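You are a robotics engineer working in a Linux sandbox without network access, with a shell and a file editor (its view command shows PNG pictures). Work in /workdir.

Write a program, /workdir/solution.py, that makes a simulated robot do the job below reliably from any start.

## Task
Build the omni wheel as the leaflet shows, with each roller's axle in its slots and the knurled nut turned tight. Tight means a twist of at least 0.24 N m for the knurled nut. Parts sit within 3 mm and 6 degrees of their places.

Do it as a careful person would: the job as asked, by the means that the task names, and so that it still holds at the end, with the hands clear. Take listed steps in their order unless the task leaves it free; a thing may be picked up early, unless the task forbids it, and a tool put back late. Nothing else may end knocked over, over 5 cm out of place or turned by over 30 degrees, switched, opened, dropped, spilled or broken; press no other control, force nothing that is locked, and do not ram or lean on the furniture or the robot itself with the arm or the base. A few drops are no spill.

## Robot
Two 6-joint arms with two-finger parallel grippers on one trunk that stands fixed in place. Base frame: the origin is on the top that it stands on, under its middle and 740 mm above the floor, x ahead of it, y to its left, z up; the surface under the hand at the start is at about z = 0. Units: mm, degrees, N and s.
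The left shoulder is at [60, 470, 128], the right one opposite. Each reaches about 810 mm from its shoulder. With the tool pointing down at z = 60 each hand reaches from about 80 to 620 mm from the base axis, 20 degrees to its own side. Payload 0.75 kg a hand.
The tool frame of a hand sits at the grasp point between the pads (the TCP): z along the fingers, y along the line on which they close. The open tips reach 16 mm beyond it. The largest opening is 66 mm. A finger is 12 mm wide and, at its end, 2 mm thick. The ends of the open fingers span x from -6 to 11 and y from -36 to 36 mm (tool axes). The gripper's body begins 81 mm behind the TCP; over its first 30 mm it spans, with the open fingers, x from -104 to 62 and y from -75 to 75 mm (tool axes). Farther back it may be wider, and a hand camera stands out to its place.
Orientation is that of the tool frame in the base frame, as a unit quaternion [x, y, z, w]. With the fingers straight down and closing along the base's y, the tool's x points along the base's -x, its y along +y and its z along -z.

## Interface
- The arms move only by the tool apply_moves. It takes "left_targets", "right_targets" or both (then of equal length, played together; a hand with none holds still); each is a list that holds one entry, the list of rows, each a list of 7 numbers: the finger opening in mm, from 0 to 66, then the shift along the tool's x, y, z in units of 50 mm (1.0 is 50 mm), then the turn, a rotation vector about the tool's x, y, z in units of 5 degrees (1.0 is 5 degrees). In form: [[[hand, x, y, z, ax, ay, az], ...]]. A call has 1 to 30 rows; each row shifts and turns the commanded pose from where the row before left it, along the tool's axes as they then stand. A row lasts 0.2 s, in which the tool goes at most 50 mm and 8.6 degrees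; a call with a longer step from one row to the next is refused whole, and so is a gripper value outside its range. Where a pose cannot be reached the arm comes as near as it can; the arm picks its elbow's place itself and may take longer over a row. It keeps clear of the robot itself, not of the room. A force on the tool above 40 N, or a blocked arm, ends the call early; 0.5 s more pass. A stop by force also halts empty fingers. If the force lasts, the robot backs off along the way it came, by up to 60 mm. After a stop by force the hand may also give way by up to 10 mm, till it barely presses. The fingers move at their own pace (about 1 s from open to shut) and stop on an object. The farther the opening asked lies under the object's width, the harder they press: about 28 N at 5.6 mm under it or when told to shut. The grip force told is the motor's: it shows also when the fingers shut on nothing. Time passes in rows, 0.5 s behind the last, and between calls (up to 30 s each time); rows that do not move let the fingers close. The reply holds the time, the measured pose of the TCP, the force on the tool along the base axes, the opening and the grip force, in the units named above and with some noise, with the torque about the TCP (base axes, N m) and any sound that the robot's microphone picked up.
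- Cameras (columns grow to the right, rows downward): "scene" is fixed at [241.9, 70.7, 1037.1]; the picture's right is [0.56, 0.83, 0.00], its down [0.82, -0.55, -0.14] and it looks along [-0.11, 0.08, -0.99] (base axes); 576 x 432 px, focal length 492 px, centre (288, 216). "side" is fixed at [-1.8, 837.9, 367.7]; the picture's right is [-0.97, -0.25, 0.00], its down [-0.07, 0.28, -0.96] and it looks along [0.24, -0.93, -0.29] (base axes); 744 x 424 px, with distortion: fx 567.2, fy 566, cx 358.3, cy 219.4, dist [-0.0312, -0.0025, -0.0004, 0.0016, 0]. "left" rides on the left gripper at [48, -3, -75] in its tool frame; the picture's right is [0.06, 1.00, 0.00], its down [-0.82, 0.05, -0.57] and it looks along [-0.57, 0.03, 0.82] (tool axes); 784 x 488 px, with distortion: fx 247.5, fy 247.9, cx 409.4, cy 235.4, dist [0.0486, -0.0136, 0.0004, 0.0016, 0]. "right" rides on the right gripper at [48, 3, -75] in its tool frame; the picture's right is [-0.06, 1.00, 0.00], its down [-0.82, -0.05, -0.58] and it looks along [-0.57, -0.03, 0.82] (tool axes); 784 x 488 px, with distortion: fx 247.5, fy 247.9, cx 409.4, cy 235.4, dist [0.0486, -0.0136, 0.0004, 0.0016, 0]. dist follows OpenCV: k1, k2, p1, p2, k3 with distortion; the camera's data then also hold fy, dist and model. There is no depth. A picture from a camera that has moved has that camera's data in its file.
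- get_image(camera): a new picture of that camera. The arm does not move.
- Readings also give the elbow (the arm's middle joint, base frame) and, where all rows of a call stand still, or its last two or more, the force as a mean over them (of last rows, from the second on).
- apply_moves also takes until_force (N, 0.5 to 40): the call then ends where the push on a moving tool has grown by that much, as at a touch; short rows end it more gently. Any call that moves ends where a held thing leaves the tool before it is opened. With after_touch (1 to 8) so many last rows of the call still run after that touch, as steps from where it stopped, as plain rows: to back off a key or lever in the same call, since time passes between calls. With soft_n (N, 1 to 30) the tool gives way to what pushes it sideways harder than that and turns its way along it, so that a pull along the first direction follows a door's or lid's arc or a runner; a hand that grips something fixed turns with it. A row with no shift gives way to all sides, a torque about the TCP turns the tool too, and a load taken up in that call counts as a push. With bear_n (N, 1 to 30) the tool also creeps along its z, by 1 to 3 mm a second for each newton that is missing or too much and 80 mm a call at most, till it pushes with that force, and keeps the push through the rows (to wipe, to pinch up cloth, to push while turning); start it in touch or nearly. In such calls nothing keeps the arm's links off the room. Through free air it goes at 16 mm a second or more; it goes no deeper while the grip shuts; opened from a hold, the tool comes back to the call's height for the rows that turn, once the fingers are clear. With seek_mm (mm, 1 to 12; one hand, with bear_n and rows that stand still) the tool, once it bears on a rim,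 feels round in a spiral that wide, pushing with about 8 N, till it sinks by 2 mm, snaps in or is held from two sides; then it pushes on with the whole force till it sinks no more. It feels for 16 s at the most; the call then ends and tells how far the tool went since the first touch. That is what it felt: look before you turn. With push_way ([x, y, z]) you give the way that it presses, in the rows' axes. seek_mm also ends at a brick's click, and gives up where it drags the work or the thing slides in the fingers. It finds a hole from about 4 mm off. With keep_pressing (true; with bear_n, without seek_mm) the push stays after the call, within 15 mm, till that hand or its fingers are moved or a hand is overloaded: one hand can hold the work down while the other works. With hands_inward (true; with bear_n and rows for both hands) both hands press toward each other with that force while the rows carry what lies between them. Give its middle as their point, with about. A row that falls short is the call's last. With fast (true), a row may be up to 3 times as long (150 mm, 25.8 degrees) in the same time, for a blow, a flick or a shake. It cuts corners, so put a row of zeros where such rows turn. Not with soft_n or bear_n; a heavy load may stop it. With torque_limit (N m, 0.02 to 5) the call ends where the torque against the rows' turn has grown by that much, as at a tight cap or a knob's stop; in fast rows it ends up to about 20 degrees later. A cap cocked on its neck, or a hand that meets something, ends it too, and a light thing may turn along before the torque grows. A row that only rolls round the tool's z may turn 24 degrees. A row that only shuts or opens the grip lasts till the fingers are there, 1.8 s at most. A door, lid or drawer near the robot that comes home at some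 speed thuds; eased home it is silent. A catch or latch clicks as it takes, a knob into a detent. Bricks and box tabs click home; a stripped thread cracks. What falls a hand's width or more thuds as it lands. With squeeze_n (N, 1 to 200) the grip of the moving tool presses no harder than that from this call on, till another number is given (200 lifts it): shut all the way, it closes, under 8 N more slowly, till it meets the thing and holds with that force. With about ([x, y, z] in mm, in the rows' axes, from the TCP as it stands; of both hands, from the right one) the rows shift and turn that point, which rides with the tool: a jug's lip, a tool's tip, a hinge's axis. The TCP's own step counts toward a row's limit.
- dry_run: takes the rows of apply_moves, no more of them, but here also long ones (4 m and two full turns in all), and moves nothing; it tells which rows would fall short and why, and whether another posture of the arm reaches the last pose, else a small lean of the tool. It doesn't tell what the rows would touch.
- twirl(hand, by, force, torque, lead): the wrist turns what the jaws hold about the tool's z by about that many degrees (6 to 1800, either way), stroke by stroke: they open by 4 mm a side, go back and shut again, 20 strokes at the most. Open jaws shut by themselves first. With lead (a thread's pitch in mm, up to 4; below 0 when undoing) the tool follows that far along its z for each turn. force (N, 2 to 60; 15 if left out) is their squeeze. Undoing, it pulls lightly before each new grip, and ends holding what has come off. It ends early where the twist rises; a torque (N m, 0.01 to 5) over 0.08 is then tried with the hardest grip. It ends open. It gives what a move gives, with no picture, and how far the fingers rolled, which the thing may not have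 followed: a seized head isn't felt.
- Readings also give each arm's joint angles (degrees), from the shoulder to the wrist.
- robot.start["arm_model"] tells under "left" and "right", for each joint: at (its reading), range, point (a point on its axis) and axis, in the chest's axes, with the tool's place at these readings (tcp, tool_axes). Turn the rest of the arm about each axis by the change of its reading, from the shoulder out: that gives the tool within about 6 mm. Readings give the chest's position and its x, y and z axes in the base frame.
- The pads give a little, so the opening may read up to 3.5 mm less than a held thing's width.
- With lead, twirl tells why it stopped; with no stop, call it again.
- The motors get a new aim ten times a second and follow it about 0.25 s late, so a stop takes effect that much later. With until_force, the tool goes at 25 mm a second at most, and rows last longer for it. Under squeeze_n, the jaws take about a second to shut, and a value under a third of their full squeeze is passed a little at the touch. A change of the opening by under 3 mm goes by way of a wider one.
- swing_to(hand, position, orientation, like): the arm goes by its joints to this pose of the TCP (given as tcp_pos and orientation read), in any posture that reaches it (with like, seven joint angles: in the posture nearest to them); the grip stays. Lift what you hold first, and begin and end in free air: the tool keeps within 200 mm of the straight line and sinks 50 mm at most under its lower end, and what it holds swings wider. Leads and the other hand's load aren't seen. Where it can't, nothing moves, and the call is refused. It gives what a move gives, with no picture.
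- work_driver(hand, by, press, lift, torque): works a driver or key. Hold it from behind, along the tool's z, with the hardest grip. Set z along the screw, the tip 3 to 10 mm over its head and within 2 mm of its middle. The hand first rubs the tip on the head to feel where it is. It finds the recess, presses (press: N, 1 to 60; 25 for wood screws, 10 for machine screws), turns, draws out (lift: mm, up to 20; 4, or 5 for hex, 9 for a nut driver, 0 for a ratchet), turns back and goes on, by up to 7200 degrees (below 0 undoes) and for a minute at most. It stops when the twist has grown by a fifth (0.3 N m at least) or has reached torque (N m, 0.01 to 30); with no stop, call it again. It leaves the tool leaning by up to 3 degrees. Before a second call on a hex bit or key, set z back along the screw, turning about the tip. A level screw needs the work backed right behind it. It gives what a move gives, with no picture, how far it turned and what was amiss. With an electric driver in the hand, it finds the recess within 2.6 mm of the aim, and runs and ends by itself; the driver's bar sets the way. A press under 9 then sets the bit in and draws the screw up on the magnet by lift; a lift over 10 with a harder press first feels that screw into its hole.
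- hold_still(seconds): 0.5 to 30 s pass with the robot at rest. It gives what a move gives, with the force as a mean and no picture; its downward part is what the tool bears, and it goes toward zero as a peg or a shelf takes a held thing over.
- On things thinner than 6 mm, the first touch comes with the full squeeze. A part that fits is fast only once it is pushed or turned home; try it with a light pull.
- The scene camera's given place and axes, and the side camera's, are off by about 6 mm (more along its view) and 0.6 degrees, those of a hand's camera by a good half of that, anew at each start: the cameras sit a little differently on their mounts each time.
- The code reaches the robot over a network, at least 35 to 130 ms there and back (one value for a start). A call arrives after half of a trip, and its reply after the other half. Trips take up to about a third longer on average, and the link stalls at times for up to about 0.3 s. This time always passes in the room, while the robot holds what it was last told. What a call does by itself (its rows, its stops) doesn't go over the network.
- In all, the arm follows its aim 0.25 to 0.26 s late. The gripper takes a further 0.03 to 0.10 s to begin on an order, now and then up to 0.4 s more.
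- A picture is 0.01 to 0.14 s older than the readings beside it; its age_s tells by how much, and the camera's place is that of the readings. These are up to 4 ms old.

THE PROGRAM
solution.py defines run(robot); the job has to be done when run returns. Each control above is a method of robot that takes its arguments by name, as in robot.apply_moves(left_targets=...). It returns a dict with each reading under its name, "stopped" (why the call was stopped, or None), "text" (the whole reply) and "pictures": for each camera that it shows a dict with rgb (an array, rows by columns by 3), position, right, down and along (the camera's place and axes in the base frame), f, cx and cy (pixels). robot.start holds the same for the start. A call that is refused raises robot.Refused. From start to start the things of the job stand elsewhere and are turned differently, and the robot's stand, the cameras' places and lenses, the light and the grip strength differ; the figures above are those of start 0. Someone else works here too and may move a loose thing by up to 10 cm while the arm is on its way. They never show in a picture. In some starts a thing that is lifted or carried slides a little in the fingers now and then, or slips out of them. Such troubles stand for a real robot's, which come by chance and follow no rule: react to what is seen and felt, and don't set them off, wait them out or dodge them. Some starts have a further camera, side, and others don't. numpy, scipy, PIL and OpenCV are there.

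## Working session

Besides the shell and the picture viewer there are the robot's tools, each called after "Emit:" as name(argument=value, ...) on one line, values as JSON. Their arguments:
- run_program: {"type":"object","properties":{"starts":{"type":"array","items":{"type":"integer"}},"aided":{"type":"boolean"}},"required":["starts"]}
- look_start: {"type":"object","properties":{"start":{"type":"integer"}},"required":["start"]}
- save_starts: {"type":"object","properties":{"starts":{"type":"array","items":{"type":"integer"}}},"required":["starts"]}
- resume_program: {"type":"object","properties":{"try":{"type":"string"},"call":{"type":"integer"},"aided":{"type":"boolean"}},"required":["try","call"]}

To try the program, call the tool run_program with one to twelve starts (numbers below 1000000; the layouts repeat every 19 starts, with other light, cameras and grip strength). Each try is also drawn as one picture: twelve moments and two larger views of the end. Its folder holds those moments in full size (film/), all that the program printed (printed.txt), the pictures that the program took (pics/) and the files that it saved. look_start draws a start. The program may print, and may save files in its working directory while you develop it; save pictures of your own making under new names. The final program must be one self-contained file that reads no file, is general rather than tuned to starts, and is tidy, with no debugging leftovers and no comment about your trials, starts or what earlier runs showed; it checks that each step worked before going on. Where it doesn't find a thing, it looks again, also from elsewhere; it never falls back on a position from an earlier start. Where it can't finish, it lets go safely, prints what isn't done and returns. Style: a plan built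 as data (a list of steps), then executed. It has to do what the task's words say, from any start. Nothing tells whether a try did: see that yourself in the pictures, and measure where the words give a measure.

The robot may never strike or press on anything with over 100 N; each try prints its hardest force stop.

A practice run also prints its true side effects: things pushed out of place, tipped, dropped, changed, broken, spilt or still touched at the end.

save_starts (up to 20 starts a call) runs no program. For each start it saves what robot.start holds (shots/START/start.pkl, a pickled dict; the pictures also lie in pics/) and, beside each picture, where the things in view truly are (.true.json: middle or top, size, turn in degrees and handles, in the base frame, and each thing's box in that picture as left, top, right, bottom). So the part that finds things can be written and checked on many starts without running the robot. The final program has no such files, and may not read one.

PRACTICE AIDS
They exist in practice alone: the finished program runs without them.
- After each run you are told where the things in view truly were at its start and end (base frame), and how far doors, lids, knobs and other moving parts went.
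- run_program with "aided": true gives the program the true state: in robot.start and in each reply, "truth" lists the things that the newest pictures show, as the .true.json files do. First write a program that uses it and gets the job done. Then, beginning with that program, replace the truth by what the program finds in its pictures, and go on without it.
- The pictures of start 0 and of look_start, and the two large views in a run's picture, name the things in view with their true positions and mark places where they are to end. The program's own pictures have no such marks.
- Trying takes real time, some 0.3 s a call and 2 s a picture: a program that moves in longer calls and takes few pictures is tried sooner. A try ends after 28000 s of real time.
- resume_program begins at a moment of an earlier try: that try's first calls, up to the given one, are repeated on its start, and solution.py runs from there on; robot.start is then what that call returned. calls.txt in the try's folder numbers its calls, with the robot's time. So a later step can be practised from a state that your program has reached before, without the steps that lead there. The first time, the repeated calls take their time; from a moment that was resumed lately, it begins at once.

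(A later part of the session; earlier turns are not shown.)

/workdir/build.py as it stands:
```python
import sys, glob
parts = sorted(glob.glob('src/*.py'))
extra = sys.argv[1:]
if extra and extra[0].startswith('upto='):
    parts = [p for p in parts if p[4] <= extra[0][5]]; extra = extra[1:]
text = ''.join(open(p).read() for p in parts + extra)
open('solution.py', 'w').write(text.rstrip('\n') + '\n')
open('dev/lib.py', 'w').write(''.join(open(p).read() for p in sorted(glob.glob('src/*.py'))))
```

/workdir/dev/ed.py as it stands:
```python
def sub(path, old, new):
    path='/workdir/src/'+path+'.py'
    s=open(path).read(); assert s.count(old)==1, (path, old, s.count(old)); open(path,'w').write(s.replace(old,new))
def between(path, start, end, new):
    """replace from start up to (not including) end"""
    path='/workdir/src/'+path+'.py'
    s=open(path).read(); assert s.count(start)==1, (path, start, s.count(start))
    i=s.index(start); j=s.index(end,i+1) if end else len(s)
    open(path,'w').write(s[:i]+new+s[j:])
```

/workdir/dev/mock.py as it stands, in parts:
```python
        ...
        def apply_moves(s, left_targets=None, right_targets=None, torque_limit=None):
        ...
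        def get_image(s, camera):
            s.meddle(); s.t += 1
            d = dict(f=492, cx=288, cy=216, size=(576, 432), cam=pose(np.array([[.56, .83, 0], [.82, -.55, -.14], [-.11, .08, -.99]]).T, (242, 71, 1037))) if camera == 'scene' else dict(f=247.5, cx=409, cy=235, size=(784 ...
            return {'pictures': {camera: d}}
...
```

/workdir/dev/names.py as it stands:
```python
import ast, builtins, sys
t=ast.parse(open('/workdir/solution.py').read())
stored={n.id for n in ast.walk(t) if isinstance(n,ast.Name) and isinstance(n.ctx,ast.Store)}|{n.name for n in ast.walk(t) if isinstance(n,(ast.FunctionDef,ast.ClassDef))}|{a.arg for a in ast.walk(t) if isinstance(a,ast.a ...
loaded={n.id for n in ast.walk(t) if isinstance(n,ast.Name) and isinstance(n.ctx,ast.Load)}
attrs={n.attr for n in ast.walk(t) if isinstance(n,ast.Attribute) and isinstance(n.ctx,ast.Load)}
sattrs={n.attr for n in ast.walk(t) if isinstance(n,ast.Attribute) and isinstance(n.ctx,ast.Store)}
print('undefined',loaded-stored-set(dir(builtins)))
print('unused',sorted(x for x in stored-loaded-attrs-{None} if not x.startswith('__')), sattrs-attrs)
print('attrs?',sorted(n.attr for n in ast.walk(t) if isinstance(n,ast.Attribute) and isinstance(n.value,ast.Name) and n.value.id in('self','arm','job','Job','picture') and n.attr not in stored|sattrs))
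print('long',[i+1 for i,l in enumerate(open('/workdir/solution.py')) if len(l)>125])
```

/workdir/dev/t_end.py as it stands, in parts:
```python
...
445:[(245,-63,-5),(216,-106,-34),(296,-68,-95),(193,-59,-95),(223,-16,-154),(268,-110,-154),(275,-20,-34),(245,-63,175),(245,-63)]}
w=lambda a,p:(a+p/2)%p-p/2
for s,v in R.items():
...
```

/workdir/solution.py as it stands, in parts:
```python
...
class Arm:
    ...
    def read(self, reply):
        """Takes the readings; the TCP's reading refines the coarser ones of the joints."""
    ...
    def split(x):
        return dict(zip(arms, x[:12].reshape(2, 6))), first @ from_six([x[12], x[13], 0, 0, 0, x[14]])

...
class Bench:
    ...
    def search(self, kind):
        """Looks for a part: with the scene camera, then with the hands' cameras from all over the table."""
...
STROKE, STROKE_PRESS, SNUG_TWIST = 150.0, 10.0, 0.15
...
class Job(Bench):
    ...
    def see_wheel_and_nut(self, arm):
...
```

Emit:
run_program(starts=[452,435,436,432], aided=true)

```text
start 452: the program ran to its end; ended at 846 s after 518 calls; force stops 0; side effects: none; picture: runs/046_start452/film.png
truly, at the start (base frame, mm): lower hub middle [364.0, -10.0, 23.0], turned 20.0 degrees; roller middle [212.0, 102.0, 12.0], turned -135.0 degrees; roller middle [265.0, 263.0, 17.0], turned 26.0 degrees; roller middle [376.0, 344.0, 12.0], turned -156.0 degrees; roller middle [457.0, 273.0, 12.0], turned 98.0 degrees; roller middle [417.0, 164.0, 12.0], turned 9.0 degrees; roller middle [120.0, 277.0, 12.0], turned 153.0 degrees; upper hub middle [154.0, -130.0, 10.0], turned -141.0 degrees; knurled nut middle [393.0, -280.0, 8.0], turned -116.0 degrees; leaflet middle [591.0, -46.0, 133.0], turned -89.0 degrees;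 roller holder middle [305.0, 230.0, 10.0], turned -90.0 degrees
truly, at the end (base frame, mm): lower hub middle [350.0, -20.0, 23.0], turned 20.0 degrees; roller middle [360.0, 31.0, 13.0], turned -10.0 degrees; roller middle [342.0, -71.0, 13.0], turned -10.0 degrees; roller middle [301.0, -38.0, 13.0], turned -70.0 degrees; roller middle [311.0, 14.0, 13.0], turned -130.0 degrees; roller middle [399.0, -2.0, 13.0], turned 110.0 degrees; roller middle [390.0, -54.0, 13.0], turned 50.0 degrees; upper hub middle [350.0, -20.0, 26.0], turned -100.0 degrees; knurled nut middle [350.0, -20.0, 43.0], turned 150.0 degrees; roller holder middle [305.0, 230.0, 10.0], turned -90.0 degrees; parts bin middle [590.0, 500.0, 63.0], turned -90.0 degrees; tape measure middle [640.0, -440.0, 33.0], turned -65.0 degrees
Setback (lay roller 1 in its slots): the roller is not where it was
The wheel is built and its nut is tight.
t=846 calls=518 cpu=45

start 435: the program ran to its end; ended at 949 s after 666 calls; force stops 0; side effects: none; picture: runs/046_start435/film.png
truly, at the start (base frame, mm): lower hub middle [247.0, -18.0, 23.0], turned -84.0 degrees; roller middle [2.0, 122.0, 12.0], turned -146.0 degrees; roller middle [349.0, -84.0, 12.0], turned -84.0 degrees; roller middle [68.0, 119.0, 12.0], turned -7.0 degrees; roller middle [283.0, 346.0, 12.0], turned 61.0 degrees; roller middle [120.0, 70.0, 12.0], turned 164.0 degrees; roller middle [435.0, 270.0, 12.0], turned -158.0 degrees; upper hub middle [214.0, -245.0, 10.0], turned -8.0 degrees; knurled nut middle [384.0, -263.0, 8.0], turned 35.0 degrees; roller holder middle [255.0, 180.0, 10.0], turned -90.0 degrees; leaflet middle [532.0, -10.0, 133.0], turned -89.0 degrees; parts bin middle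 [540.0, 450.0, 63.0], turned -90.0 degrees
truly, at the end (base frame, mm): lower hub middle [244.0, -29.0, 23.0], turned -117.0 degrees; roller middle [296.0, -25.0, 13.0], turned 94.0 degrees; roller middle [221.0, -75.0, 13.0], turned 153.0 degrees; roller middle [267.0, 18.0, 13.0], turned -26.0 degrees; roller middle [215.0, 15.0, 13.0], turned -146.0 degrees; roller middle [273.0, -72.0, 13.0], turned -147.0 degrees; roller middle [192.0, -32.0, 13.0], turned -87.0 degrees; upper hub middle [244.0, -29.0, 26.0], turned -117.0 degrees; knurled nut middle [244.0, -29.0, 43.0], turned 101.0 degrees; parts bin middle [540.0, 450.0, 63.0], turned -90.0 degrees; roller holder middle [255.0, 180.0, 10.0], turned -90.0 degrees; tape measure middle [590.0, -490.0, 33.0], turned -65.0 degrees
Setback (lay roller 1 in its slots): the roller is not where it was
The wheel is built and its nut is tight.
t=949 calls=666 cpu=47

start 436: the program ran to its end; ended at 811 s after 528 calls; force stops 0; side effects: none; picture: runs/046_start436/film.png
truly, at the start (base frame, mm): lower hub middle [260.0, 36.0, 23.0], turned -21.0 degrees; roller middle [389.0, 90.0, 12.0], turned 82.0 degrees; roller middle [103.0, 198.0, 12.0], turned -25.0 degrees; roller middle [338.0, 360.0, 12.0], turned 119.0 degrees; roller middle [269.0, 363.0, 12.0], turned 158.0 degrees; roller middle [95.0, 43.0, 12.0], turned 105.0 degrees; roller middle [402.0, 202.0, 12.0], turned -97.0 degrees; upper hub middle [316.0, -171.0, 10.0], turned 42.0 degrees; knurled nut middle [165.0, -254.0, 8.0], turned 0.0 degrees; tape measure middle [640.0, -440.0, 33.0], turned -65.0 degrees; roller holder middle [305.0, 230.0, 10.0], turned -90.0 degrees
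truly, at the end (base frame, mm): lower hub middle [257.0, 57.0, 23.0], turned -120.0 degrees; roller middle [230.0, 101.0, 13.0], turned -149.0 degrees; roller middle [309.0, 57.0, 13.0], turned -90.0 degrees; roller middle [283.0, 102.0, 13.0], turned -29.0 degrees; roller middle [231.0, 11.0, 13.0], turned -30.0 degrees; roller middle [204.0, 56.0, 13.0], turned 90.0 degrees; roller middle [283.0, 12.0, 13.0], turned -149.0 degrees; upper hub middle [257.0, 57.0, 26.0], turned -120.0 degrees; knurled nut middle [257.0, 57.0, 43.0], turned -23.0 degrees; roller holder middle [305.0, 230.0, 10.0], turned -90.0 degrees; parts bin middle [590.0, 500.0, 63.0], turned -90.0 degrees; tape measure middle [640.0, -440.0, 33.0], turned -65.0 degrees
Setback (lay roller 1 in its slots): the roller is not where it was
The wheel is built and its nut is tight.
t=811 calls=528 cpu=45

start 432: the program ran to its end; ended at 1024 s after 612 calls; force stops 0; side effects: none; picture: runs/046_start432/film.png
truly, at the start (base frame, mm): lower hub middle [312.0, -129.0, 23.0], turned 5.0 degrees; roller middle [298.0, 237.0, 12.0], turned -59.0 degrees; roller middle [116.0, 146.0, 12.0], turned 119.0 degrees; roller middle [148.0, 26.0, 12.0], turned 89.0 degrees; roller middle [515.0, 190.0, 12.0], turned 169.0 degrees; roller middle [455.0, -40.0, 12.0], turned 147.0 degrees; roller middle [191.0, 191.0, 12.0], turned 96.0 degrees; upper hub middle [310.0, -369.0, 10.0], turned 112.0 degrees; knurled nut middle [168.0, -243.0, 8.0], turned 170.0 degrees; roller holder middle [305.0, 130.0, 10.0], turned -90.0 degrees; leaflet middle [604.0, -73.0, 133.0], turned -88.0 degrees; parts bin middle [590.0, 400.0, 63.0], turned -90.0 degrees
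truly, at the end (base frame, mm): lower hub middle [268.0, -164.0, 23.0], turned -68.0 degrees; roller middle [320.0, -171.0, 13.0], turned 82.0 degrees; roller middle [288.0, -212.0, 13.0], turned -158.0 degrees; roller middle [236.0, -206.0, 13.0], turned -38.0 degrees; roller middle [300.0, -123.0, 13.0], turned 142.0 degrees; roller middle [216.0, -157.0, 13.0], turned 82.0 degrees; roller middle [248.0, -116.0, 13.0], turned 22.0 degrees; upper hub middle [268.0, -164.0, 26.0], turned 172.0 degrees; knurled nut middle [268.0, -164.0, 43.0], turned -38.0 degrees; parts bin middle [590.0, 400.0, 63.0], turned -90.0 degrees; roller holder middle [305.0, 130.0, 10.0], turned -90.0 degrees; tape measure middle [640.0, -540.0, 33.0], turned -65.0 degrees
The wheel is built and its nut is tight.
t=1024 calls=612 cpu=80
```

```bash
cd /workdir; python3 build.py; cmp solution.py keep/solution_043.py && echo "plain build restored"
python3 - <<'E'
import re
for s in (452,435,436,432):
    L=open(f'/workdir/runs/046_start{s}/trace.txt').read().split('\n')
    i=next(i for i,l in enumerate(L) if l.rstrip().endswith(' tighten'))
    print('==',s)
    for l in L[i-4:i]:
        if 'see_nut' in l or ' turn ' in l: print(l[:150])
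    tw=[]
    for l in L[i:]:
        m=re.search(r'turn (\d+) stop \w+ roll (-?\d+) twist (-?[\d.]+)',l)
        if m and m[1] in('2','4'): tw.append(m[3][1:] if m[3][0]=='0' else m[3])
        elif 'set_grip 0.0' in l: tw.append('[grip'+l.split('->')[1]+']')
        elif 'twists' in l: print(' '.join(tw)); tw=[]; print('   ',l.strip()[:200])
E
```

```text
plain build restored
== 452
480   774       see_nut 35.7 true [([351.0, -20.0, 44.0], 166.0, 0)]
.00 [grip 32.5] .21 .26 .28 .37 .36 .40 .47
    512   830   = twists 0.44 true [([350.0, -20.0, 43.0], 150.0, 0)] [([350.0, -20.0, 23.0], 20.0, 0)]
== 435
520   696       see_nut 35.5 true [([250.0, -29.0, 43.0], 130.0, 0)]
.05 [grip 32.8] .22 .22 .19 .17 .10 .13 .12 .05 .17 .20 .25 .30 .32 .34 .37 .29 .32 .28 .32 .26 .24 .25
    567   777   = twists 0.32 true [([246.0, -30.0, 43.0], 112.0, 0)] [([246.0, -30.0, 23.0], -112.0, 0)]
.03 [grip 33.0] .08 .02 .18 .25 .33 .41 .35 .31 .27 .23 .24 .20 .18 .14 .09 .10 .21 .33 .36 .36 .30 .29
    614   856   = twists 0.32 0.38 true [([245.0, -29.0, 43.0], 106.0, 0)] [([245.0, -29.0, 23.0], -115.0, 0)]
.00 [grip 33.0] .18 .14 .10 .07 .05 .15 .25 .37 .34 .30 .27 .22 .22 .18 .20 .13 .07 .03 .21 .23 .36 .42
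    661   935   = twists 0.32 0.38 0.39 true [([244.0, -29.0, 43.0], 101.0, 0)] [([244.0, -29.0, 23.0], -117.0, 0)]
== 436
479   716       see_nut 35.5 true [([257.0, 57.0, 43.0], -8.0, 0)]
-0.03 [grip 32.3] .20 .31 .23 .30 .36 .34 .22 .24 .26 .21 .21 .18 .14 .13 .07 .12 .19 .27 .40 .43
    524   798   = twists 0.40 true [([257.0, 57.0, 43.0], -23.0, 0)] [([257.0, 57.0, 23.0], -120.0, 0)]
== 432
519   856       see_nut 35.8 true [([273.0, -164.0, 44.0], -17.0, 0)]
-0.03 [grip 32.8] .15 .22 .14 .08 .14 .06 .05 .17 .25 .24 .31 .35 .37 .34 .38 .31 .23 .23 .22 .17 .19 .12
    566   940   = twists 0.35 true [([271.0, -164.0, 43.0], -34.0, 0)] [([271.0, -164.0, 23.0], -65.0, 0)]
-0.02 [grip 32.4] .12 .14 .30 .36 .38 .38 .24 .20 .14 .16 .13 .08 .07 .07 .26 .31 .43
    608  1011   = twists 0.35 0.40 true [([268.0, -164.0, 43.0], -38.0, 0)] [([268.0, -164.0, 23.0], -68.0, 0)]
```

```bash
cd /workdir; awk 'NR>1{printf "%s:%.1f%s ", $1,$2-p,($4=="get_image"?"I":"")} {p=$2}' runs/045_start452/calls.txt | tr ' ' '\n' | awk -F: '$1>=455 && $1<=600' | tr '\n' ' '
```

```text
455:0.1I 456:1.6 457:1.1 458:3.7 459:4.3 460:2.5 461:1.4 462:1.4 463:1.4 464:1.4 465:1.2 466:1.8 467:1.8 468:1.8 469:1.8 470:1.8 471:1.8 472:1.8 473:1.8 474:1.8 475:1.8 476:1.8 477:1.8 478:1.7 479:1.8 480:1.8 481:1.8 482:1.8 483:1.8 484:1.8 485:1.8 486:1.8 487:1.8 488:1.2 489:1.2 490:2.8 491:2.6 492:4.2 493:0.1I 494:1.3 495:0.1I 496:1.6 497:1.1 498:2.1 499:4.2 500:2.6 501:1.4 502:1.4 503:1.4 504:1.4 505:1.2 506:1.8 507:1.8 508:1.8 509:1.8 510:1.8 511:1.8 512:1.8 513:1.8 514:1.8 515:1.8 516:1.8 517:2.0 518:1.8 519:1.7 520:1.8 521:1.8 522:1.8 523:1.8 524:1.8 525:1.8 526:1.8 527:1.8 528:1.2 529:1.2 530:2.8 531:2.6 532:4.2 533:0.0I 534:1.4 535:0.1I 536:2.0 537:1.6 538:2.0 539:1.2 540:1.0 541:1.2 542:0.1I 543:1.5 544:1.1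 545:1.7 546:4.1 547:2.6 548:1.4 549:1.4 550:1.4 551:1.4 552:1.2 553:1.8 554:1.8 555:1.8 556:1.8 557:1.8 558:1.8 559:1.8 560:1.7 561:1.8 562:1.8 563:1.8 564:1.8 565:1.8 566:1.8 567:1.7 568:1.8 569:1.8 570:1.8 571:1.8 572:1.8 573:1.8 574:1.7 575:1.2 576:1.2 577:2.8 578:2.6 579:4.2 580:0.1I 581:1.5 582:0.0I 583:1.7 584:1.2 585:2.0 586:4.2 587:2.6 588:1.4 589:1.4 590:1.4 591:1.4 592:1.3 593:1.8 594:2.1 595:1.8 596:1.8 597:1.8 598:1.8 599:1.8 600:1.8 
```

```bash
cd /workdir; cat > dev/t_probe.py <<'E'
import numpy as np
def run(robot):
    def show(tag, r):
        print(tag, "tw %.2f" % r["right_ft_torque"][2], "T", np.round(r["right_ft_torque"][:2], 2), "open %.1f gf %.1f" % (r["right_opening"], r["right_grasp_force"]),
              "tcp", np.round(r["right_tcp_pos"], 1), "F", np.round(r["right_ft_force"], 0), "j6 %.1f" % r["right_joint angles"][6], r.get("stopped") or "")
    def truth():
        t = robot.get_image(camera="right").get("truth") or []
        print("   truth", [(x["name"], x["centre"], x["yaw"], x["tilt"]) for x in t if x["name"] in ("knurled nut", "lower hub")])
    def turn(g, by, n, rest):
        return robot.apply_moves(right_targets=[[[g, 0, 0, 0, 0, 0, by / n / 5]] * n + [[g, 0, 0, 0, 0, 0, 0]] * rest])
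    show("start", robot.start); truth()
    for i in range(22):
        show("A%d" % i, turn(0.0, 2.5, 3, 3))
    truth()
    show("open", turn(56.0, 0, 1, 0)); truth()
    show("back", turn(56.0, -59, 3, 0))
    for i in range(3):
        show("free", turn(56.0, 4 if i == 0 else 2.5, 4, 0 if i == 0 else 3))
    truth()
E
cp dev/t_probe.py solution.py
```

```text
(no output)
```

Emit:
resume_program(try="runs/045_start452", call=505, aided=true)

```text
start 452: the program ran to its end; ended at 877 s after 31 calls; force stops 0; side effects: ow upper is still touched; picture: runs/047_start452/film.png
truly, at the start (base frame, mm): lower hub middle [364.0, -10.0, 23.0], turned 20.0 degrees; roller middle [212.0, 102.0, 12.0], turned -135.0 degrees; roller middle [265.0, 263.0, 17.0], turned 26.0 degrees; roller middle [376.0, 344.0, 12.0], turned -156.0 degrees; roller middle [457.0, 273.0, 12.0], turned 98.0 degrees; roller middle [417.0, 164.0, 12.0], turned 9.0 degrees; roller middle [120.0, 277.0, 12.0], turned 153.0 degrees; upper hub middle [154.0, -130.0, 10.0], turned -141.0 degrees; knurled nut middle [393.0, -280.0, 8.0], turned -116.0 degrees; leaflet middle [591.0, -46.0, 133.0], turned -89.0 degrees; roller holder middle [305.0, 230.0, 10.0], turned -90.0 degrees
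truly, at the end (base frame, mm): lower hub middle [355.0, -15.0, 23.0], turned 32.0 degrees; roller middle [356.0, -67.0, 13.0], turned -178.0 degrees; roller middle [400.0, -40.0, 13.0], turned 62.0 degrees; roller middle [309.0, 10.0, 13.0], turned -118.0 degrees; roller middle [353.0, 36.0, 13.0], turned -179.0 degrees; roller middle [399.0, 12.0, 13.0], turned 122.0 degrees; roller middle [310.0, -43.0, 13.0], turned 122.0 degrees; upper hub middle [354.0, -15.0, 26.0], turned -88.0 degrees; knurled nut middle [355.0, -15.0, 44.0], turned -14.0 degrees; roller holder middle [305.0, 230.0, 10.0], turned -90.0 degrees; leaflet middle [591.0, -46.0, 133.0], turned -89.0 degrees
 T [-0.28  0.22] open 32.2 gf 22.9 tcp [353.5 -16.5  60.7] F [ 9. 11.  2.] j6 101.4 
A5 tw 0.01 T [ 0.14 -0.08] open 32.2 gf 22.8 tcp [353.  -16.6  61. ] F [-5. -8. -3.] j6 103.8 
A6 tw -0.02 T [ 0.11 -0.11] open 32.2 gf 22.8 tcp [353.2 -16.5  60.9] F [-5. -7. -2.] j6 106.5 
A7 tw 0.05 T [-0.22  0.26] open 32.2 gf 22.3 tcp [353.2 -16.4  60.9] F [4. 6. 0.] j6 108.8 
A8 tw 0.06 T [-0.28  0.3 ] open 32.2 gf 22.9 tcp [353.1 -16.3  60.9] F [ 5.  5. -0.] j6 111.5 
A9 tw 0.01 T [ 0.16 -0.08] open 32.2 gf 22.8 tcp [353.1 -16.4  60.8] F [-0. -2. -0.] j6 113.8 
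A10 tw 0.03 T [-0.28  0.36] open 32.2 gf 22.8 tcp [353.1 -16.2  60.8] F [ 5.  5. -1.] j6 116.4 
A11 tw 0.06 T [ 0.14 -0.12] open 32.2 gf 22.9 tcp [352.8 -16.1  60.9] F [-5. -8. -2.] j6 119.0 
A12 tw 0.02 T [ 0.13 -0.12] open 32.2 gf 23.1 tcp [352.7 -16.   61. ] F [-5. -8. -2.] j6 121.4 
A13 tw 0.01 T [ 0.17 -0.22] open 32.2 gf 22.8 tcp [352.5 -15.9  61.2] F [-6. -8. -4.] j6 123.8 
A14 tw -0.03 T [ 0.18 -0.2 ] open 32.2 gf 22.7 tcp [352.5 -15.8  61.3] F [-6. -9. -4.] j6 126.5 
A15 tw 0.07 T [-0.23  0.33] open 32.2 gf 23.2 tcp [353.3 -15.5  61.1] F [4. 5. 1.] j6 128.8 
A16 tw 0.02 T [ 0.11 -0.12] open 32.2 gf 23.1 tcp [353.2 -15.5  61.1] F [-1. -2. -1.] j6 131.4 
A17 tw 0.02 T [ 0.04 -0.03] open 32.2 gf 22.9 tcp [353.1 -15.5  61.1] F [-0. -0.  0.] j6 133.9 
A18 tw 0.03 T [ 0.19 -0.18] open 32.2 gf 22.9 tcp [352.9 -15.5  61.1] F [-1. -1.  0.] j6 136.5 
A19 tw 0.05 T [ 0.09 -0.07] open 32.2 gf 22.7 tcp [352.4 -15.5  61.1] F [-0. -0. -0.] j6 138.7 
A20 tw 0.05 T [ 0.09 -0.12] open 32.2 gf 23.1 tcp [352.3 -15.5  61. ] F [-0.  1. -0.] j6 141.1 
A21 tw 0.06 T [ 0.19 -0.18] open 32.2 gf 22.6 tcp [352.2 -15.4  61. ] F [-1. -2. -1.] j6 143.6 
   truth [('lower hub', [355.0, -15.0, 24.0], 32.0, 1), ('knurled nut', [355.0, -15.0, 45.0], -14.0, 1)]
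open tw -0.01 T [-0.22  0.06] open 56.3 gf 0.0 tcp [353.1 -14.2  61.3] F [ 8. 13.  1.] j6 143.9 
   truth [('lower hub', [355.0, -15.0, 23.0], 32.0, 0), ('knurled nut', [355.0, -15.0, 44.0], -14.0, 0)]
back tw 0.00 T [ 0.14 -0.14] open 56.3 gf 0.1 tcp [352.2 -15.3  61.4] F [-2. -4. -3.] j6 85.2 
free tw 0.00 T [-0.02  0.03] open 56.3 gf 0.1 tcp [352.1 -15.   61.9] F [-0.  1. -2.] j6 88.6 
free tw 0.03 T [-0.17  0.1 ] open 56.3 gf 0.0 tcp [352.6 -14.3  62.2] F [ 6.  9. -0.] j6 91.1 
free tw 0.04 T [-0.07  0.03] open 56.3 gf 0.1 tcp [352.1 -15.2  62.7] F [-1.  1. -2.] j6 93.6 
   truth [('lower hub', [355.0, -15.0, 23.0], 32.0, 0), ('knurled nut', [355.0, -15.0, 44.0], -14.0, 0)]
```

```bash
cd /workdir; python3 build.py; cmp solution.py keep/solution_043.py && echo "plain build restored"
```

```text
plain build restored
```

```bash
cd /workdir/dev; python3 - <<'E'
from ed import sub
sub('g_job', """        self.twists.append(twist)
        self.see_wheel_and_nut(arm)
""", """        # A nut that still runs freely has not met the upper hub yet.
        self.snug = twist >= SNUG_TWIST
        if self.snug:
            self.twists.append(twist)
        self.see_wheel_and_nut(arm)
""")
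sub('h_plan', 'Job.run_nut_down, 6)', 'Job.run_nut_down, 10)')
sub('h_plan', 'Job.tighten, 8)', 'Job.tighten, 12)')
E
cd /workdir; python3 build.py; diff keep/solution_043.py solution.py; python3 dev/names.py; cd /tmp/mk; timeout 400 python3 /workdir/dev/mock.py 300 304 /workdir/solution.py 2>&1 | tail -6
```

```text
1978c1978,1981
<         self.twists.append(twist)
---
>         # A nut that still runs freely has not met the upper hub yet.
>         self.snug = twist >= SNUG_TWIST
>         if self.snug:
>             self.twists.append(twist)
2049,2050c2052,2053
<     Step("run the nut down", lambda job: job.snug, Job.run_nut_down, 6),
<     Step("tighten the nut", Job.is_tight, Job.tighten, 8),
---
>     Step("run the nut down", lambda job: job.snug, Job.run_nut_down, 10),
>     Step("tighten the nut", Job.is_tight, Job.tighten, 12),
undefined set()
unused ['_', 'run'] set()
attrs? []
long []
303 L18 ok t890 n478 d44 6s moved lower hub to 309,31 @25; dropped roller at 101,194 t0 @127; dropped nut at 385,67 t90 @323; HIT left -5 at 383,126,30 @353 [('nut', [375.0, 117.0])] in run>start_nut>lay_aside>put_down>let_go>set_grip>play; HIT left -5 at 383,126,30 @354 [('nut', [375.0, 117.0])] in run>start_nut>lay_aside>put_down>back_off>glide>follow>play | 
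ok 4 of 4
```

Emit:
run_program(starts=[452,458,459,460,461,462,463,464,465,466,467,468], aided=false)

```text
start 452: the program ran to its end; ended at 810 s after 495 calls; force stops 0; side effects: none; picture: runs/048_start452/film.png
truly, at the start (base frame, mm): lower hub middle [364.0, -10.0, 23.0], turned 20.0 degrees; roller middle [212.0, 102.0, 12.0], turned -135.0 degrees; roller middle [265.0, 263.0, 17.0], turned 26.0 degrees; roller middle [376.0, 344.0, 12.0], turned -156.0 degrees; roller middle [457.0, 273.0, 12.0], turned 98.0 degrees; roller middle [417.0, 164.0, 12.0], turned 9.0 degrees; roller middle [120.0, 277.0, 12.0], turned 153.0 degrees; upper hub middle [154.0, -130.0, 10.0], turned -141.0 degrees; knurled nut middle [393.0, -280.0, 8.0], turned -116.0 degrees; leaflet middle [591.0, -46.0, 133.0], turned -89.0 degrees; roller holder middle [305.0, 230.0, 10.0], turned -90.0 degrees
truly, at the end (base frame, mm): lower hub middle [333.0, -32.0, 23.0], turned 16.0 degrees; roller middle [383.0, -17.0, 13.0], turned -74.0 degrees; roller middle [321.0, -83.0, 13.0], turned -14.0 degrees; roller middle [283.0, -47.0, 13.0], turned -74.0 degrees; roller middle [295.0, 3.0, 13.0], turned -134.0 degrees; roller middle [346.0, 19.0, 13.0], turned 167.0 degrees; roller middle [371.0, -68.0, 13.0], turned 46.0 degrees; upper hub middle [333.0, -32.0, 26.0], turned -104.0 degrees; knurled nut middle [333.0, -32.0, 43.0], turned 148.0 degrees; roller holder middle [305.0, 230.0, 10.0], turned -90.0 degrees; parts bin middle [590.0, 500.0, 63.0], turned -90.0 degrees; tape measure middle [640.0, -440.0, 33.0], turned -65.0 degrees
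The wheel is built and its nut is tight.

start 458: the program ran to its end; ended at 801 s after 484 calls; force stops 0; side effects: none; picture: runs/048_start458/film.png
truly, at the start (base frame, mm): lower hub middle [347.0, -62.0, 23.0], turned 108.0 degrees; roller middle [446.0, 269.0, 12.0], turned 28.0 degrees; roller middle [306.0, 107.0, 12.0], turned -14.0 degrees; roller middle [130.0, 34.0, 12.0], turned 57.0 degrees; roller middle [154.0, 261.0, 12.0], turned -12.0 degrees; roller middle [228.0, -30.0, 12.0], turned 167.0 degrees; roller middle [433.0, 109.0, 12.0], turned -15.0 degrees; upper hub middle [82.0, -176.0, 10.0], turned 75.0 degrees; knurled nut middle [347.0, -226.0, 8.0], turned -155.0 degrees; roller holder middle [305.0, 230.0, 10.0], turned -90.0 degrees; leaflet middle [580.0, -25.0, 133.0], turned -87.0 degrees
truly, at the end (base frame, mm): lower hub middle [340.0, -56.0, 23.0], turned 42.0 degrees; roller middle [329.0, -6.0, 13.0], turned 12.0 degrees; roller middle [379.0, -22.0, 13.0], turned -48.0 degrees; roller middle [302.0, -91.0, 13.0], turned -48.0 degrees; roller middle [291.0, -41.0, 13.0], turned 72.0 degrees; roller middle [351.0, -108.0, 13.0], turned -168.0 degrees; roller middle [390.0, -72.0, 13.0], turned 72.0 degrees; upper hub middle [340.0, -56.0, 26.0], turned 102.0 degrees; knurled nut middle [340.0, -56.0, 43.0], turned 18.0 degrees; roller holder middle [305.0, 230.0, 10.0], turned -90.0 degrees; parts bin middle [590.0, 500.0, 63.0], turned -90.0 degrees; tape measure middle [640.0, -440.0, 33.0], turned -65.0 degrees
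The wheel is built and its nut is tight.

start 459: the program ran to its end; ended at 811 s after 540 calls; force stops 0; side effects: none; picture: runs/048_start459/film.png
truly, at the start (base frame, mm): lower hub middle [150.0, 16.0, 23.0], turned -85.0 degrees; roller middle [99.0, 146.0, 12.0], turned -163.0 degrees; roller middle [18.0, 307.0, 12.0], turned -164.0 degrees; roller middle [-51.0, 155.0, 12.0], turned 124.0 degrees; roller middle [253.0, 66.0, 12.0], turned -75.0 degrees; roller middle [266.0, 215.0, 12.0], turned 15.0 degrees; roller middle [240.0, 334.0, 12.0], turned -118.0 degrees; upper hub middle [190.0, -189.0, 10.0], turned -36.0 degrees; knurled nut middle [16.0, -125.0, 8.0], turned -103.0 degrees; tape measure middle [490.0, -440.0, 33.0], turned -65.0 degrees; parts bin middle [440.0, 500.0, 63.0], turned -90.0 degrees; roller holder middle [155.0, 230.0, 10.0], turned -90.0 degrees
truly, at the end (base frame, mm): lower hub middle [145.0, 35.0, 23.0], turned -152.0 degrees; roller middle [101.0, 62.0, 13.0], turned -121.0 degrees; roller middle [99.0, 9.0, 13.0], turned -62.0 degrees; roller middle [146.0, 87.0, 13.0], turned 179.0 degrees; roller middle [191.0, 60.0, 13.0], turned -62.0 degrees; roller middle [190.0, 8.0, 13.0], turned 59.0 degrees; roller middle [145.0, -17.0, 13.0], turned 179.0 degrees; upper hub middle [146.0, 35.0, 26.0], turned -32.0 degrees; knurled nut middle [145.0, 35.0, 43.0], turned 65.0 degrees; parts bin middle [440.0, 500.0, 63.0], turned -90.0 degrees; tape measure middle [490.0, -440.0, 33.0], turned -65.0 degrees; roller holder middle [155.0, 230.0, 10.0], turned -90.0 degrees
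The wheel is built and its nut is tight.

start 460: the program ran to its end; ended at 765 s after 467 calls; force stops 0; side effects: none; picture: runs/048_start460/film.png
truly, at the start (base frame, mm): lower hub middle [323.0, 8.0, 23.0], turned 22.0 degrees; roller middle [93.0, 150.0, 12.0], turned 86.0 degrees; roller middle [336.0, 121.0, 12.0], turned -11.0 degrees; roller middle [191.0, 48.0, 12.0], turned 12.0 degrees; roller middle [345.0, 355.0, 12.0], turned 32.0 degrees; roller middle [203.0, 359.0, 12.0], turned -53.0 degrees; roller middle [424.0, 210.0, 12.0], turned -71.0 degrees; upper hub middle [311.0, -191.0, 10.0], turned -37.0 degrees; knurled nut middle [313.0, -312.0, 8.0], turned 82.0 degrees; roller holder middle [305.0, 230.0, 10.0], turned -90.0 degrees; leaflet middle [587.0, 17.0, 133.0], turned -85.0 degrees; parts bin middle [590.0, 500.0, 63.0], turned -90.0 degrees
truly, at the end (base frame, mm): lower hub middle [297.0, -16.0, 23.0], turned -7.0 degrees; roller middle [349.0, -22.0, 13.0], turned 83.0 degrees; roller middle [329.0, 26.0, 13.0], turned -37.0 degrees; roller middle [318.0, -64.0, 13.0], turned 23.0 degrees; roller middle [278.0, 32.0, 13.0], turned -158.0 degrees; roller middle [266.0, -57.0, 13.0], turned 143.0 degrees; roller middle [246.0, -9.0, 13.0], turned 83.0 degrees; upper hub middle [297.0, -16.0, 26.0], turned -128.0 degrees; knurled nut middle [297.0, -16.0, 43.0], turned 146.0 degrees; roller holder middle [305.0, 230.0, 10.0], turned -90.0 degrees; parts bin middle [590.0, 500.0, 63.0], turned -90.0 degrees; tape measure middle [640.0, -440.0, 33.0], turned -65.0 degrees
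The wheel is built and its nut is tight.

start 461: the program ran to its end; ended at 811 s after 502 calls; force stops 0; side effects: none; picture: runs/048_start461/film.png
truly, at the start (base frame, mm): lower hub middle [266.0, -76.0, 23.0], turned -110.0 degrees; roller middle [95.0, -93.0, 12.0], turned -102.0 degrees; roller middle [375.0, 11.0, 12.0], turned -82.0 degrees; roller middle [108.0, 141.0, 12.0], turned -29.0 degrees; roller middle [360.0, -287.0, 12.0], turned 176.0 degrees; roller middle [401.0, 263.0, 12.0], turned 57.0 degrees; roller middle [332.0, 238.0, 12.0], turned -156.0 degrees; upper hub middle [210.0, -348.0, 10.0], turned -13.0 degrees; knurled nut middle [388.0, -88.0, 8.0], turned -138.0 degrees; roller holder middle [305.0, 130.0, 10.0], turned -90.0 degrees; leaflet middle [569.0, -66.0, 133.0], turned -94.0 degrees; parts bin middle [590.0, 400.0, 63.0], turned -90.0 degrees
truly, at the end (base frame, mm): lower hub middle [265.0, -80.0, 23.0], turned -141.0 degrees; roller middle [225.0, -113.0, 13.0], turned 129.0 degrees; roller middle [305.0, -47.0, 13.0], turned -50.0 degrees; roller middle [257.0, -29.0, 13.0], turned -171.0 degrees; roller middle [273.0, -131.0, 13.0], turned -171.0 degrees; roller middle [216.0, -62.0, 13.0], turned 69.0 degrees; roller middle [313.0, -98.0, 13.0], turned -111.0 degrees; upper hub middle [265.0, -80.0, 26.0], turned -81.0 degrees; knurled nut middle [265.0, -80.0, 43.0], turned -111.0 degrees; parts bin middle [590.0, 400.0, 63.0], turned -90.0 degrees; roller holder middle [305.0, 130.0, 10.0], turned -90.0 degrees; tape measure middle [640.0, -540.0, 33.0], turned -65.0 degrees
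Setback (lay roller 2 in its slots): the fingers did not close on the roller
The wheel is built and its nut is tight.

start 462: the program ran to its end; ended at 751 s after 463 calls; force stops 0; side effects: none; picture: runs/048_start462/film.png
truly, at the start (base frame, mm): lower hub middle [209.0, 72.0, 23.0], turned -5.0 degrees; roller middle [65.0, 237.0, 12.0], turned -176.0 degrees; roller middle [296.0, 183.0, 12.0], turned 156.0 degrees; roller middle [229.0, 392.0, 11.0], turned 151.0 degrees; roller middle [88.0, 153.0, 12.0], turned -30.0 degrees; roller middle [371.0, 217.0, 12.0], turned 130.0 degrees; roller middle [431.0, 243.0, 12.0], turned -101.0 degrees; upper hub middle [213.0, -140.0, 10.0], turned -61.0 degrees; knurled nut middle [287.0, -357.0, 8.0], turned 1.0 degrees; leaflet middle [525.0, -48.0, 133.0], turned -80.0 degrees; roller holder middle [255.0, 280.0, 10.0], turned -90.0 degrees; tape measure middle [590.0, -390.0, 33.0], turned -65.0 degrees
truly, at the end (base frame, mm): lower hub middle [204.0, 73.0, 23.0], turned -28.0 degrees; roller middle [250.0, 48.0, 13.0], turned -117.0 degrees; roller middle [248.0, 101.0, 13.0], turned 123.0 degrees; roller middle [157.0, 96.0, 13.0], turned 62.0 degrees; roller middle [202.0, 124.0, 13.0], turned -177.0 degrees; roller middle [206.0, 20.0, 13.0], turned 2.0 degrees; roller middle [160.0, 44.0, 13.0], turned 122.0 degrees; upper hub middle [204.0, 72.0, 26.0], turned -148.0 degrees; knurled nut middle [204.0, 73.0, 43.0], turned 58.0 degrees; roller holder middle [255.0, 280.0, 10.0], turned -90.0 degrees; parts bin middle [540.0, 550.0, 63.0], turned -90.0 degrees; tape measure middle [590.0, -390.0, 33.0], turned -65.0 degrees
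The wheel is built and its nut is tight.

start 463: the program ran to its end; ended at 692 s after 431 calls; force stops 0; side effects: none; picture: runs/048_start463/film.png
truly, at the start (base frame, mm): lower hub middle [334.0, 14.0, 23.0], turned -90.0 degrees; roller middle [421.0, 121.0, 12.0], turned 95.0 degrees; roller middle [161.0, 31.0, 12.0], turned -75.0 degrees; roller middle [444.0, 264.0, 12.0], turned -62.0 degrees; roller middle [104.0, 210.0, 12.0], turned -49.0 degrees; roller middle [232.0, 36.0, 12.0], turned 55.0 degrees; roller middle [311.0, 372.0, 12.0], turned 151.0 degrees; upper hub middle [381.0, -200.0, 10.0], turned -175.0 degrees; knurled nut middle [224.0, -337.0, 8.0], turned -48.0 degrees; roller holder middle [305.0, 230.0, 10.0], turned -90.0 degrees; leaflet middle [582.0, -14.0, 133.0], turned -90.0 degrees; parts bin middle [590.0, 500.0, 63.0], turned -90.0 degrees
truly, at the end (base frame, mm): lower hub middle [329.0, 13.0, 23.0], turned -106.0 degrees; roller middle [343.0, 63.0, 13.0], turned 164.0 degrees; roller middle [315.0, -37.0, 13.0], turned 165.0 degrees; roller middle [279.0, 0.0, 13.0], turned -76.0 degrees; roller middle [380.0, 26.0, 13.0], turned -76.0 degrees; roller middle [365.0, -24.0, 13.0], turned 44.0 degrees; roller middle [293.0, 50.0, 13.0], turned 45.0 degrees; upper hub middle [329.0, 13.0, 26.0], turned -106.0 degrees; knurled nut middle [329.0, 13.0, 43.0], turned -130.0 degrees; roller holder middle [305.0, 230.0, 10.0], turned -90.0 degrees; parts bin middle [590.0, 500.0, 63.0], turned -90.0 degrees; tape measure middle [640.0, -440.0, 33.0], turned -65.0 degrees
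The wheel is built and its nut is tight.

start 464: the program ran to its end; ended at 847 s after 568 calls; force stops 0; side effects: none; picture: runs/048_start464/film.png
truly, at the start (base frame, mm): lower hub middle [243.0, -58.0, 23.0], turned 2.0 degrees; roller middle [80.0, -20.0, 12.0], turned -94.0 degrees; roller middle [356.0, 270.0, 12.0], turned -165.0 degrees; roller middle [227.0, 263.0, 12.0], turned -81.0 degrees; roller middle [313.0, 199.0, 12.0], turned 46.0 degrees; roller middle [44.0, 226.0, 19.0], turned -121.0 degrees; roller middle [214.0, 174.0, 12.0], turned -43.0 degrees; upper hub middle [240.0, -260.0, 10.0], turned 63.0 degrees; knurled nut middle [108.0, -346.0, 8.0], turned 128.0 degrees; leaflet middle [463.0, -65.0, 133.0], turned -88.0 degrees; parts bin middle [490.0, 450.0, 63.0], turned -90.0 degrees; roller holder middle [91.0, 197.0, 10.0], turned -86.0 degrees
truly, at the end (base frame, mm): lower hub middle [245.0, -81.0, 23.0], turned -40.0 degrees; roller middle [237.0, -132.0, 13.0], turned 171.0 degrees; roller middle [196.0, -99.0, 13.0], turned -70.0 degrees; roller middle [204.0, -48.0, 13.0], turned -129.0 degrees; roller middle [254.0, -30.0, 13.0], turned 170.0 degrees; roller middle [286.0, -113.0, 13.0], turned 50.0 degrees; roller middle [294.0, -63.0, 13.0], turned -69.0 degrees; upper hub middle [245.0, -81.0, 26.0], turned -40.0 degrees; knurled nut middle [245.0, -81.0, 43.0], turned 80.0 degrees; parts bin middle [490.0, 450.0, 63.0], turned -90.0 degrees; tape measure middle [540.0, -490.0, 33.0], turned -65.0 degrees; roller holder middle [68.0, 199.0, 10.0], turned -87.0 degrees
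The wheel is built and its nut is tight.

start 465: the program ran to its end; ended at 794 s after 485 calls; force stops 0; side effects: none; picture: runs/048_start465/film.png
truly, at the start (base frame, mm): lower hub middle [217.0, 71.0, 23.0], turned -102.0 degrees; roller middle [-4.0, 223.0, 12.0], turned 138.0 degrees; roller middle [390.0, 346.0, 12.0], turned 121.0 degrees; roller middle [313.0, 175.0, 12.0], turned 171.0 degrees; roller middle [94.0, 203.0, 12.0], turned 49.0 degrees; roller middle [348.0, 122.0, 12.0], turned 160.0 degrees; roller middle [79.0, 112.0, 12.0], turned -103.0 degrees; upper hub middle [201.0, -198.0, 10.0], turned 3.0 degrees; knurled nut middle [390.0, -135.0, 8.0], turned -124.0 degrees; tape measure middle [590.0, -390.0, 33.0], turned -65.0 degrees; roller holder middle [255.0, 280.0, 10.0], turned -90.0 degrees; parts bin middle [540.0, 550.0, 63.0], turned -90.0 degrees; leaflet middle [550.0, 78.0, 133.0], turned -94.0 degrees
truly, at the end (base frame, mm): lower hub middle [208.0, 73.0, 23.0], turned -165.0 degrees; roller middle [158.0, 59.0, 13.0], turned -75.0 degrees; roller middle [171.0, 109.0, 13.0], turned 46.0 degrees; roller middle [221.0, 124.0, 13.0], turned -15.0 degrees; roller middle [195.0, 22.0, 13.0], turned -15.0 degrees; roller middle [259.0, 88.0, 13.0], turned 105.0 degrees; roller middle [246.0, 36.0, 13.0], turned 45.0 degrees; upper hub middle [208.0, 73.0, 26.0], turned 15.0 degrees; knurled nut middle [208.0, 73.0, 43.0], turned 118.0 degrees; roller holder middle [255.0, 280.0, 10.0], turned -90.0 degrees; parts bin middle [540.0, 550.0, 63.0], turned -90.0 degrees; tape measure middle [590.0, -390.0, 33.0], turned -65.0 degrees
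Setback (lay roller 5 in its slots): the fingers did not close on the roller
The wheel is built and its nut is tight.

start 466: the program ran to its end; ended at 802 s after 479 calls; force stops 0; side effects: none; picture: runs/048_start466/film.png
truly, at the start (base frame, mm): lower hub middle [194.0, -27.0, 23.0], turned -135.0 degrees; roller middle [389.0, 184.0, 12.0], turned 121.0 degrees; roller middle [248.0, 285.0, 12.0], turned -162.0 degrees; roller middle [204.0, 148.0, 17.0], turned 32.0 degrees; roller middle [48.0, 234.0, 12.0], turned -38.0 degrees; roller middle [422.0, 251.0, 12.0], turned 26.0 degrees; roller middle [130.0, 143.0, 12.0], turned 96.0 degrees; upper hub middle [253.0, -263.0, 10.0], turned -141.0 degrees; knurled nut middle [55.0, -168.0, 8.0], turned 67.0 degrees; roller holder middle [255.0, 180.0, 10.0], turned -90.0 degrees; leaflet middle [501.0, -128.0, 133.0], turned -81.0 degrees; parts bin middle [540.0, 450.0, 63.0], turned -90.0 degrees
truly, at the end (base frame, mm): lower hub middle [189.0, -37.0, 23.0], turned -152.0 degrees; roller middle [233.0, -64.0, 13.0], turned -122.0 degrees; roller middle [186.0, -89.0, 13.0], turned -2.0 degrees; roller middle [191.0, 15.0, 13.0], turned -2.0 degrees; roller middle [145.0, -9.0, 13.0], turned -122.0 degrees; roller middle [143.0, -61.0, 13.0], turned 118.0 degrees; roller middle [235.0, -12.0, 13.0], turned 118.0 degrees; upper hub middle [189.0, -37.0, 26.0], turned 148.0 degrees; knurled nut middle [189.0, -37.0, 43.0], turned 85.0 degrees; parts bin middle [540.0, 450.0, 63.0], turned -90.0 degrees; roller holder middle [255.0, 180.0, 10.0], turned -90.0 degrees; tape measure middle [590.0, -490.0, 33.0], turned -65.0 degrees; leaflet middle [501.0, -128.0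, 133.0], turned -81.0 degrees
Setback (lay roller 4 in its slots): the roller is not where it was
The wheel is built and its nut is tight.

start 467: the program ran to its end; ended at 758 s after 481 calls; force stops 0; side effects: none; picture: runs/048_start467/film.png
truly, at the start (base frame, mm): lower hub middle [303.0, 5.0, 23.0], turned -115.0 degrees; roller middle [276.0, 316.0, 12.0], turned -142.0 degrees; roller middle [86.0, -30.0, 12.0], turned 122.0 degrees; roller middle [455.0, 247.0, 12.0], turned 14.0 degrees; roller middle [71.0, 274.0, 12.0], turned 168.0 degrees; roller middle [177.0, 70.0, 12.0], turned -98.0 degrees; roller middle [388.0, 155.0, 12.0], turned -9.0 degrees; upper hub middle [275.0, -174.0, 10.0], turned 98.0 degrees; knurled nut middle [185.0, -373.0, 8.0], turned -140.0 degrees; leaflet middle [531.0, -131.0, 133.0], turned -88.0 degrees; roller holder middle [255.0, 180.0, 10.0], turned -90.0 degrees; parts bin middle [540.0, 450.0, 63.0], turned -90.0 degrees
truly, at the end (base frame, mm): lower hub middle [297.0, 24.0, 23.0], turned -135.0 degrees; roller middle [283.0, 74.0, 13.0], turned -165.0 degrees; roller middle [260.0, -13.0, 13.0], turned 135.0 degrees; roller middle [347.0, 10.0, 13.0], turned -106.0 degrees; roller middle [310.0, -26.0, 13.0], turned -165.0 degrees; roller middle [247.0, 37.0, 13.0], turned -106.0 degrees; roller middle [334.0, 60.0, 13.0], turned -45.0 degrees; upper hub middle [297.0, 24.0, 26.0], turned 165.0 degrees; knurled nut middle [297.0, 24.0, 43.0], turned -177.0 degrees; parts bin middle [540.0, 450.0, 63.0], turned -90.0 degrees; roller holder middle [255.0, 180.0, 10.0], turned -90.0 degrees; tape measure middle [590.0, -490.0, 33.0], turned -65.0 degrees
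The wheel is built and its nut is tight.

start 468: the program ran to its end; ended at 871 s after 539 calls; force stops 0; side effects: none; picture: runs/048_start468/film.png
truly, at the start (base frame, mm): lower hub middle [252.0, 77.0, 23.0], turned -87.0 degrees; roller middle [104.0, 341.0, 12.0], turned 92.0 degrees; roller middle [368.0, 74.0, 12.0], turned -171.0 degrees; roller middle [360.0, 125.0, 12.0], turned -153.0 degrees; roller middle [125.0, 172.0, 12.0], turned -53.0 degrees; roller middle [172.0, 373.0, 12.0], turned -85.0 degrees; roller middle [494.0, 308.0, 12.0], turned 95.0 degrees; upper hub middle [257.0, -146.0, 10.0], turned 158.0 degrees; knurled nut middle [58.0, -265.0, 8.0], turned -12.0 degrees; roller holder middle [255.0, 280.0, 10.0], turned -90.0 degrees; leaflet middle [537.0, -10.0, 133.0], turned -95.0 degrees; parts bin middle [540.0, 550.0, 63.0], turned -90.0 degrees
truly, at the end (base frame, mm): lower hub middle [232.0, 77.0, 23.0], turned -115.0 degrees; roller middle [180.0, 73.0, 13.0], turned 95.0 degrees; roller middle [254.0, 125.0, 13.0], turned 155.0 degrees; roller middle [284.0, 82.0, 13.0], turned 95.0 degrees; roller middle [202.0, 120.0, 13.0], turned -145.0 degrees; roller middle [210.0, 30.0, 13.0], turned -25.0 degrees; roller middle [262.0, 35.0, 13.0], turned -145.0 degrees; upper hub middle [232.0, 77.0, 26.0], turned 65.0 degrees; knurled nut middle [232.0, 77.0, 43.0], turned -26.0 degrees; roller holder middle [255.0, 280.0, 10.0], turned -90.0 degrees; parts bin middle [540.0, 550.0, 63.0], turned -90.0 degrees; tape measure middle [590.0, -390.0, 33.0], turned -65.0 degrees
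The wheel is built and its nut is tight.
```

```bash
cd /workdir; cmp solution.py runs/048_start468/solution.py && echo "solution.py is the tested file"; cp solution.py keep/solution_048.py; grep -nE "DEBUG|truth|open\(|pickle|print\(" solution.py; python3 - <<'E'
import re
src=open('/workdir/dev/t_end.py').read()
tail=src[src.index('w=lambda'):]
import numpy as np
R={452:[(333,-32,16),(383,-17,-74),(321,-83,-14),(283,-47,-74),(295,3,-134),(346,19,167),(371,-68,46),(333,-32,-104),(333,-32)],
458:[(340,-56,42),(329,-6,12),(379,-22,-48),(302,-91,-48),(291,-41,72),(351,-108,-168),(390,-72,72),(340,-56,102),(340,-56)],
459:[(145,35,-152),(101,62,-121),(99,9,-62),(146,87,179),(191,60,-62),(190,8,59),(145,-17,179),(146,35,-32),(145,35)],
460:[(297,-16,-7),(349,-22,83),(329,26,-37),(318,-64,23),(278,32,-158),(266,-57,143),(246,-9,83),(297,-16,-128),(297,-16)],
461:[(265,-80,-141),(225,-113,129),(305,-47,-50),(257,-29,-171),(273,-131,-171),(216,-62,69),(313,-98,-111),(265,-80,-81),(265,-80)],
462:[(204,73,-28),(250,48,-117),(248,101,123),(157,96,62),(202,124,-177),(206,20,2),(160,44,122),(204,72,-148),(204,73)],
463:[(329,13,-106),(343,63,164),(315,-37,165),(279,0,-76),(380,26,-76),(365,-24,44),(293,50,45),(329,13,-106),(329,13)],
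464:[(245,-81,-40),(237,-132,171),(196,-99,-70),(204,-48,-129),(254,-30,170),(286,-113,50),(294,-63,-69),(245,-81,-40),(245,-81)],
465:[(208,73,-165),(158,59,-75),(171,109,46),(221,124,-15),(195,22,-15),(259,88,105),(246,36,45),(208,73,15),(208,73)],
466:[(189,-37,-152),(233,-64,-122),(186,-89,-2),(191,15,-2),(145,-9,-122),(143,-61,118),(235,-12,118),(189,-37,148),(189,-37)],
467:[(297,24,-135),(283,74,-165),(260,-13,135),(347,10,-106),(310,-26,-165),(247,37,-106),(334,60,-45),(297,24,165),(297,24)],
468:[(232,77,-115),(180,73,95),(254,125,155),(284,82,95),(202,120,-145),(210,30,-25),(262,35,-145),(232,77,65),(232,77)]}
exec(tail)
E
```

```text
solution.py is the tested file
2065:            print("Not done: %s." % ", ".join(other.name for other in PLAN if other is step or not other.done(job)))
2070:            print("Setback (%s): %s" % (step.name, setback))
2072:    print("The wheel is built and its nut is tight.")
452 6 roller mm 1.3 deg 1 upper mm 0.0 deg 0 nut mm 0.0
458 6 roller mm 1.2 deg 0 upper mm 0.0 deg 0 nut mm 0.0
459 6 roller mm 1.8 deg 1 upper mm 1.0 deg 0 nut mm 0.0
460 6 roller mm 1.3 deg 1 upper mm 0.0 deg 1 nut mm 0.0
461 6 roller mm 0.8 deg 1 upper mm 0.0 deg 0 nut mm 0.0
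462 6 roller mm 1.8 deg 1 upper mm 1.0 deg 0 nut mm 0.0
463 6 roller mm 0.7 deg 1 upper mm 0.0 deg 0 nut mm 0.0
464 6 roller mm 1.8 deg 1 upper mm 0.0 deg 0 nut mm 0.0
465 6 roller mm 1.7 deg 1 upper mm 0.0 deg 0 nut mm 0.0
466 6 roller mm 1.2 deg 0 upper mm 0.0 deg 0 nut mm 0.0
467 6 roller mm 0.8 deg 1 upper mm 0.0 deg 0 nut mm 0.0
468 6 roller mm 0.9 deg 0 upper mm 0.0 deg 0 nut mm 0.0
```

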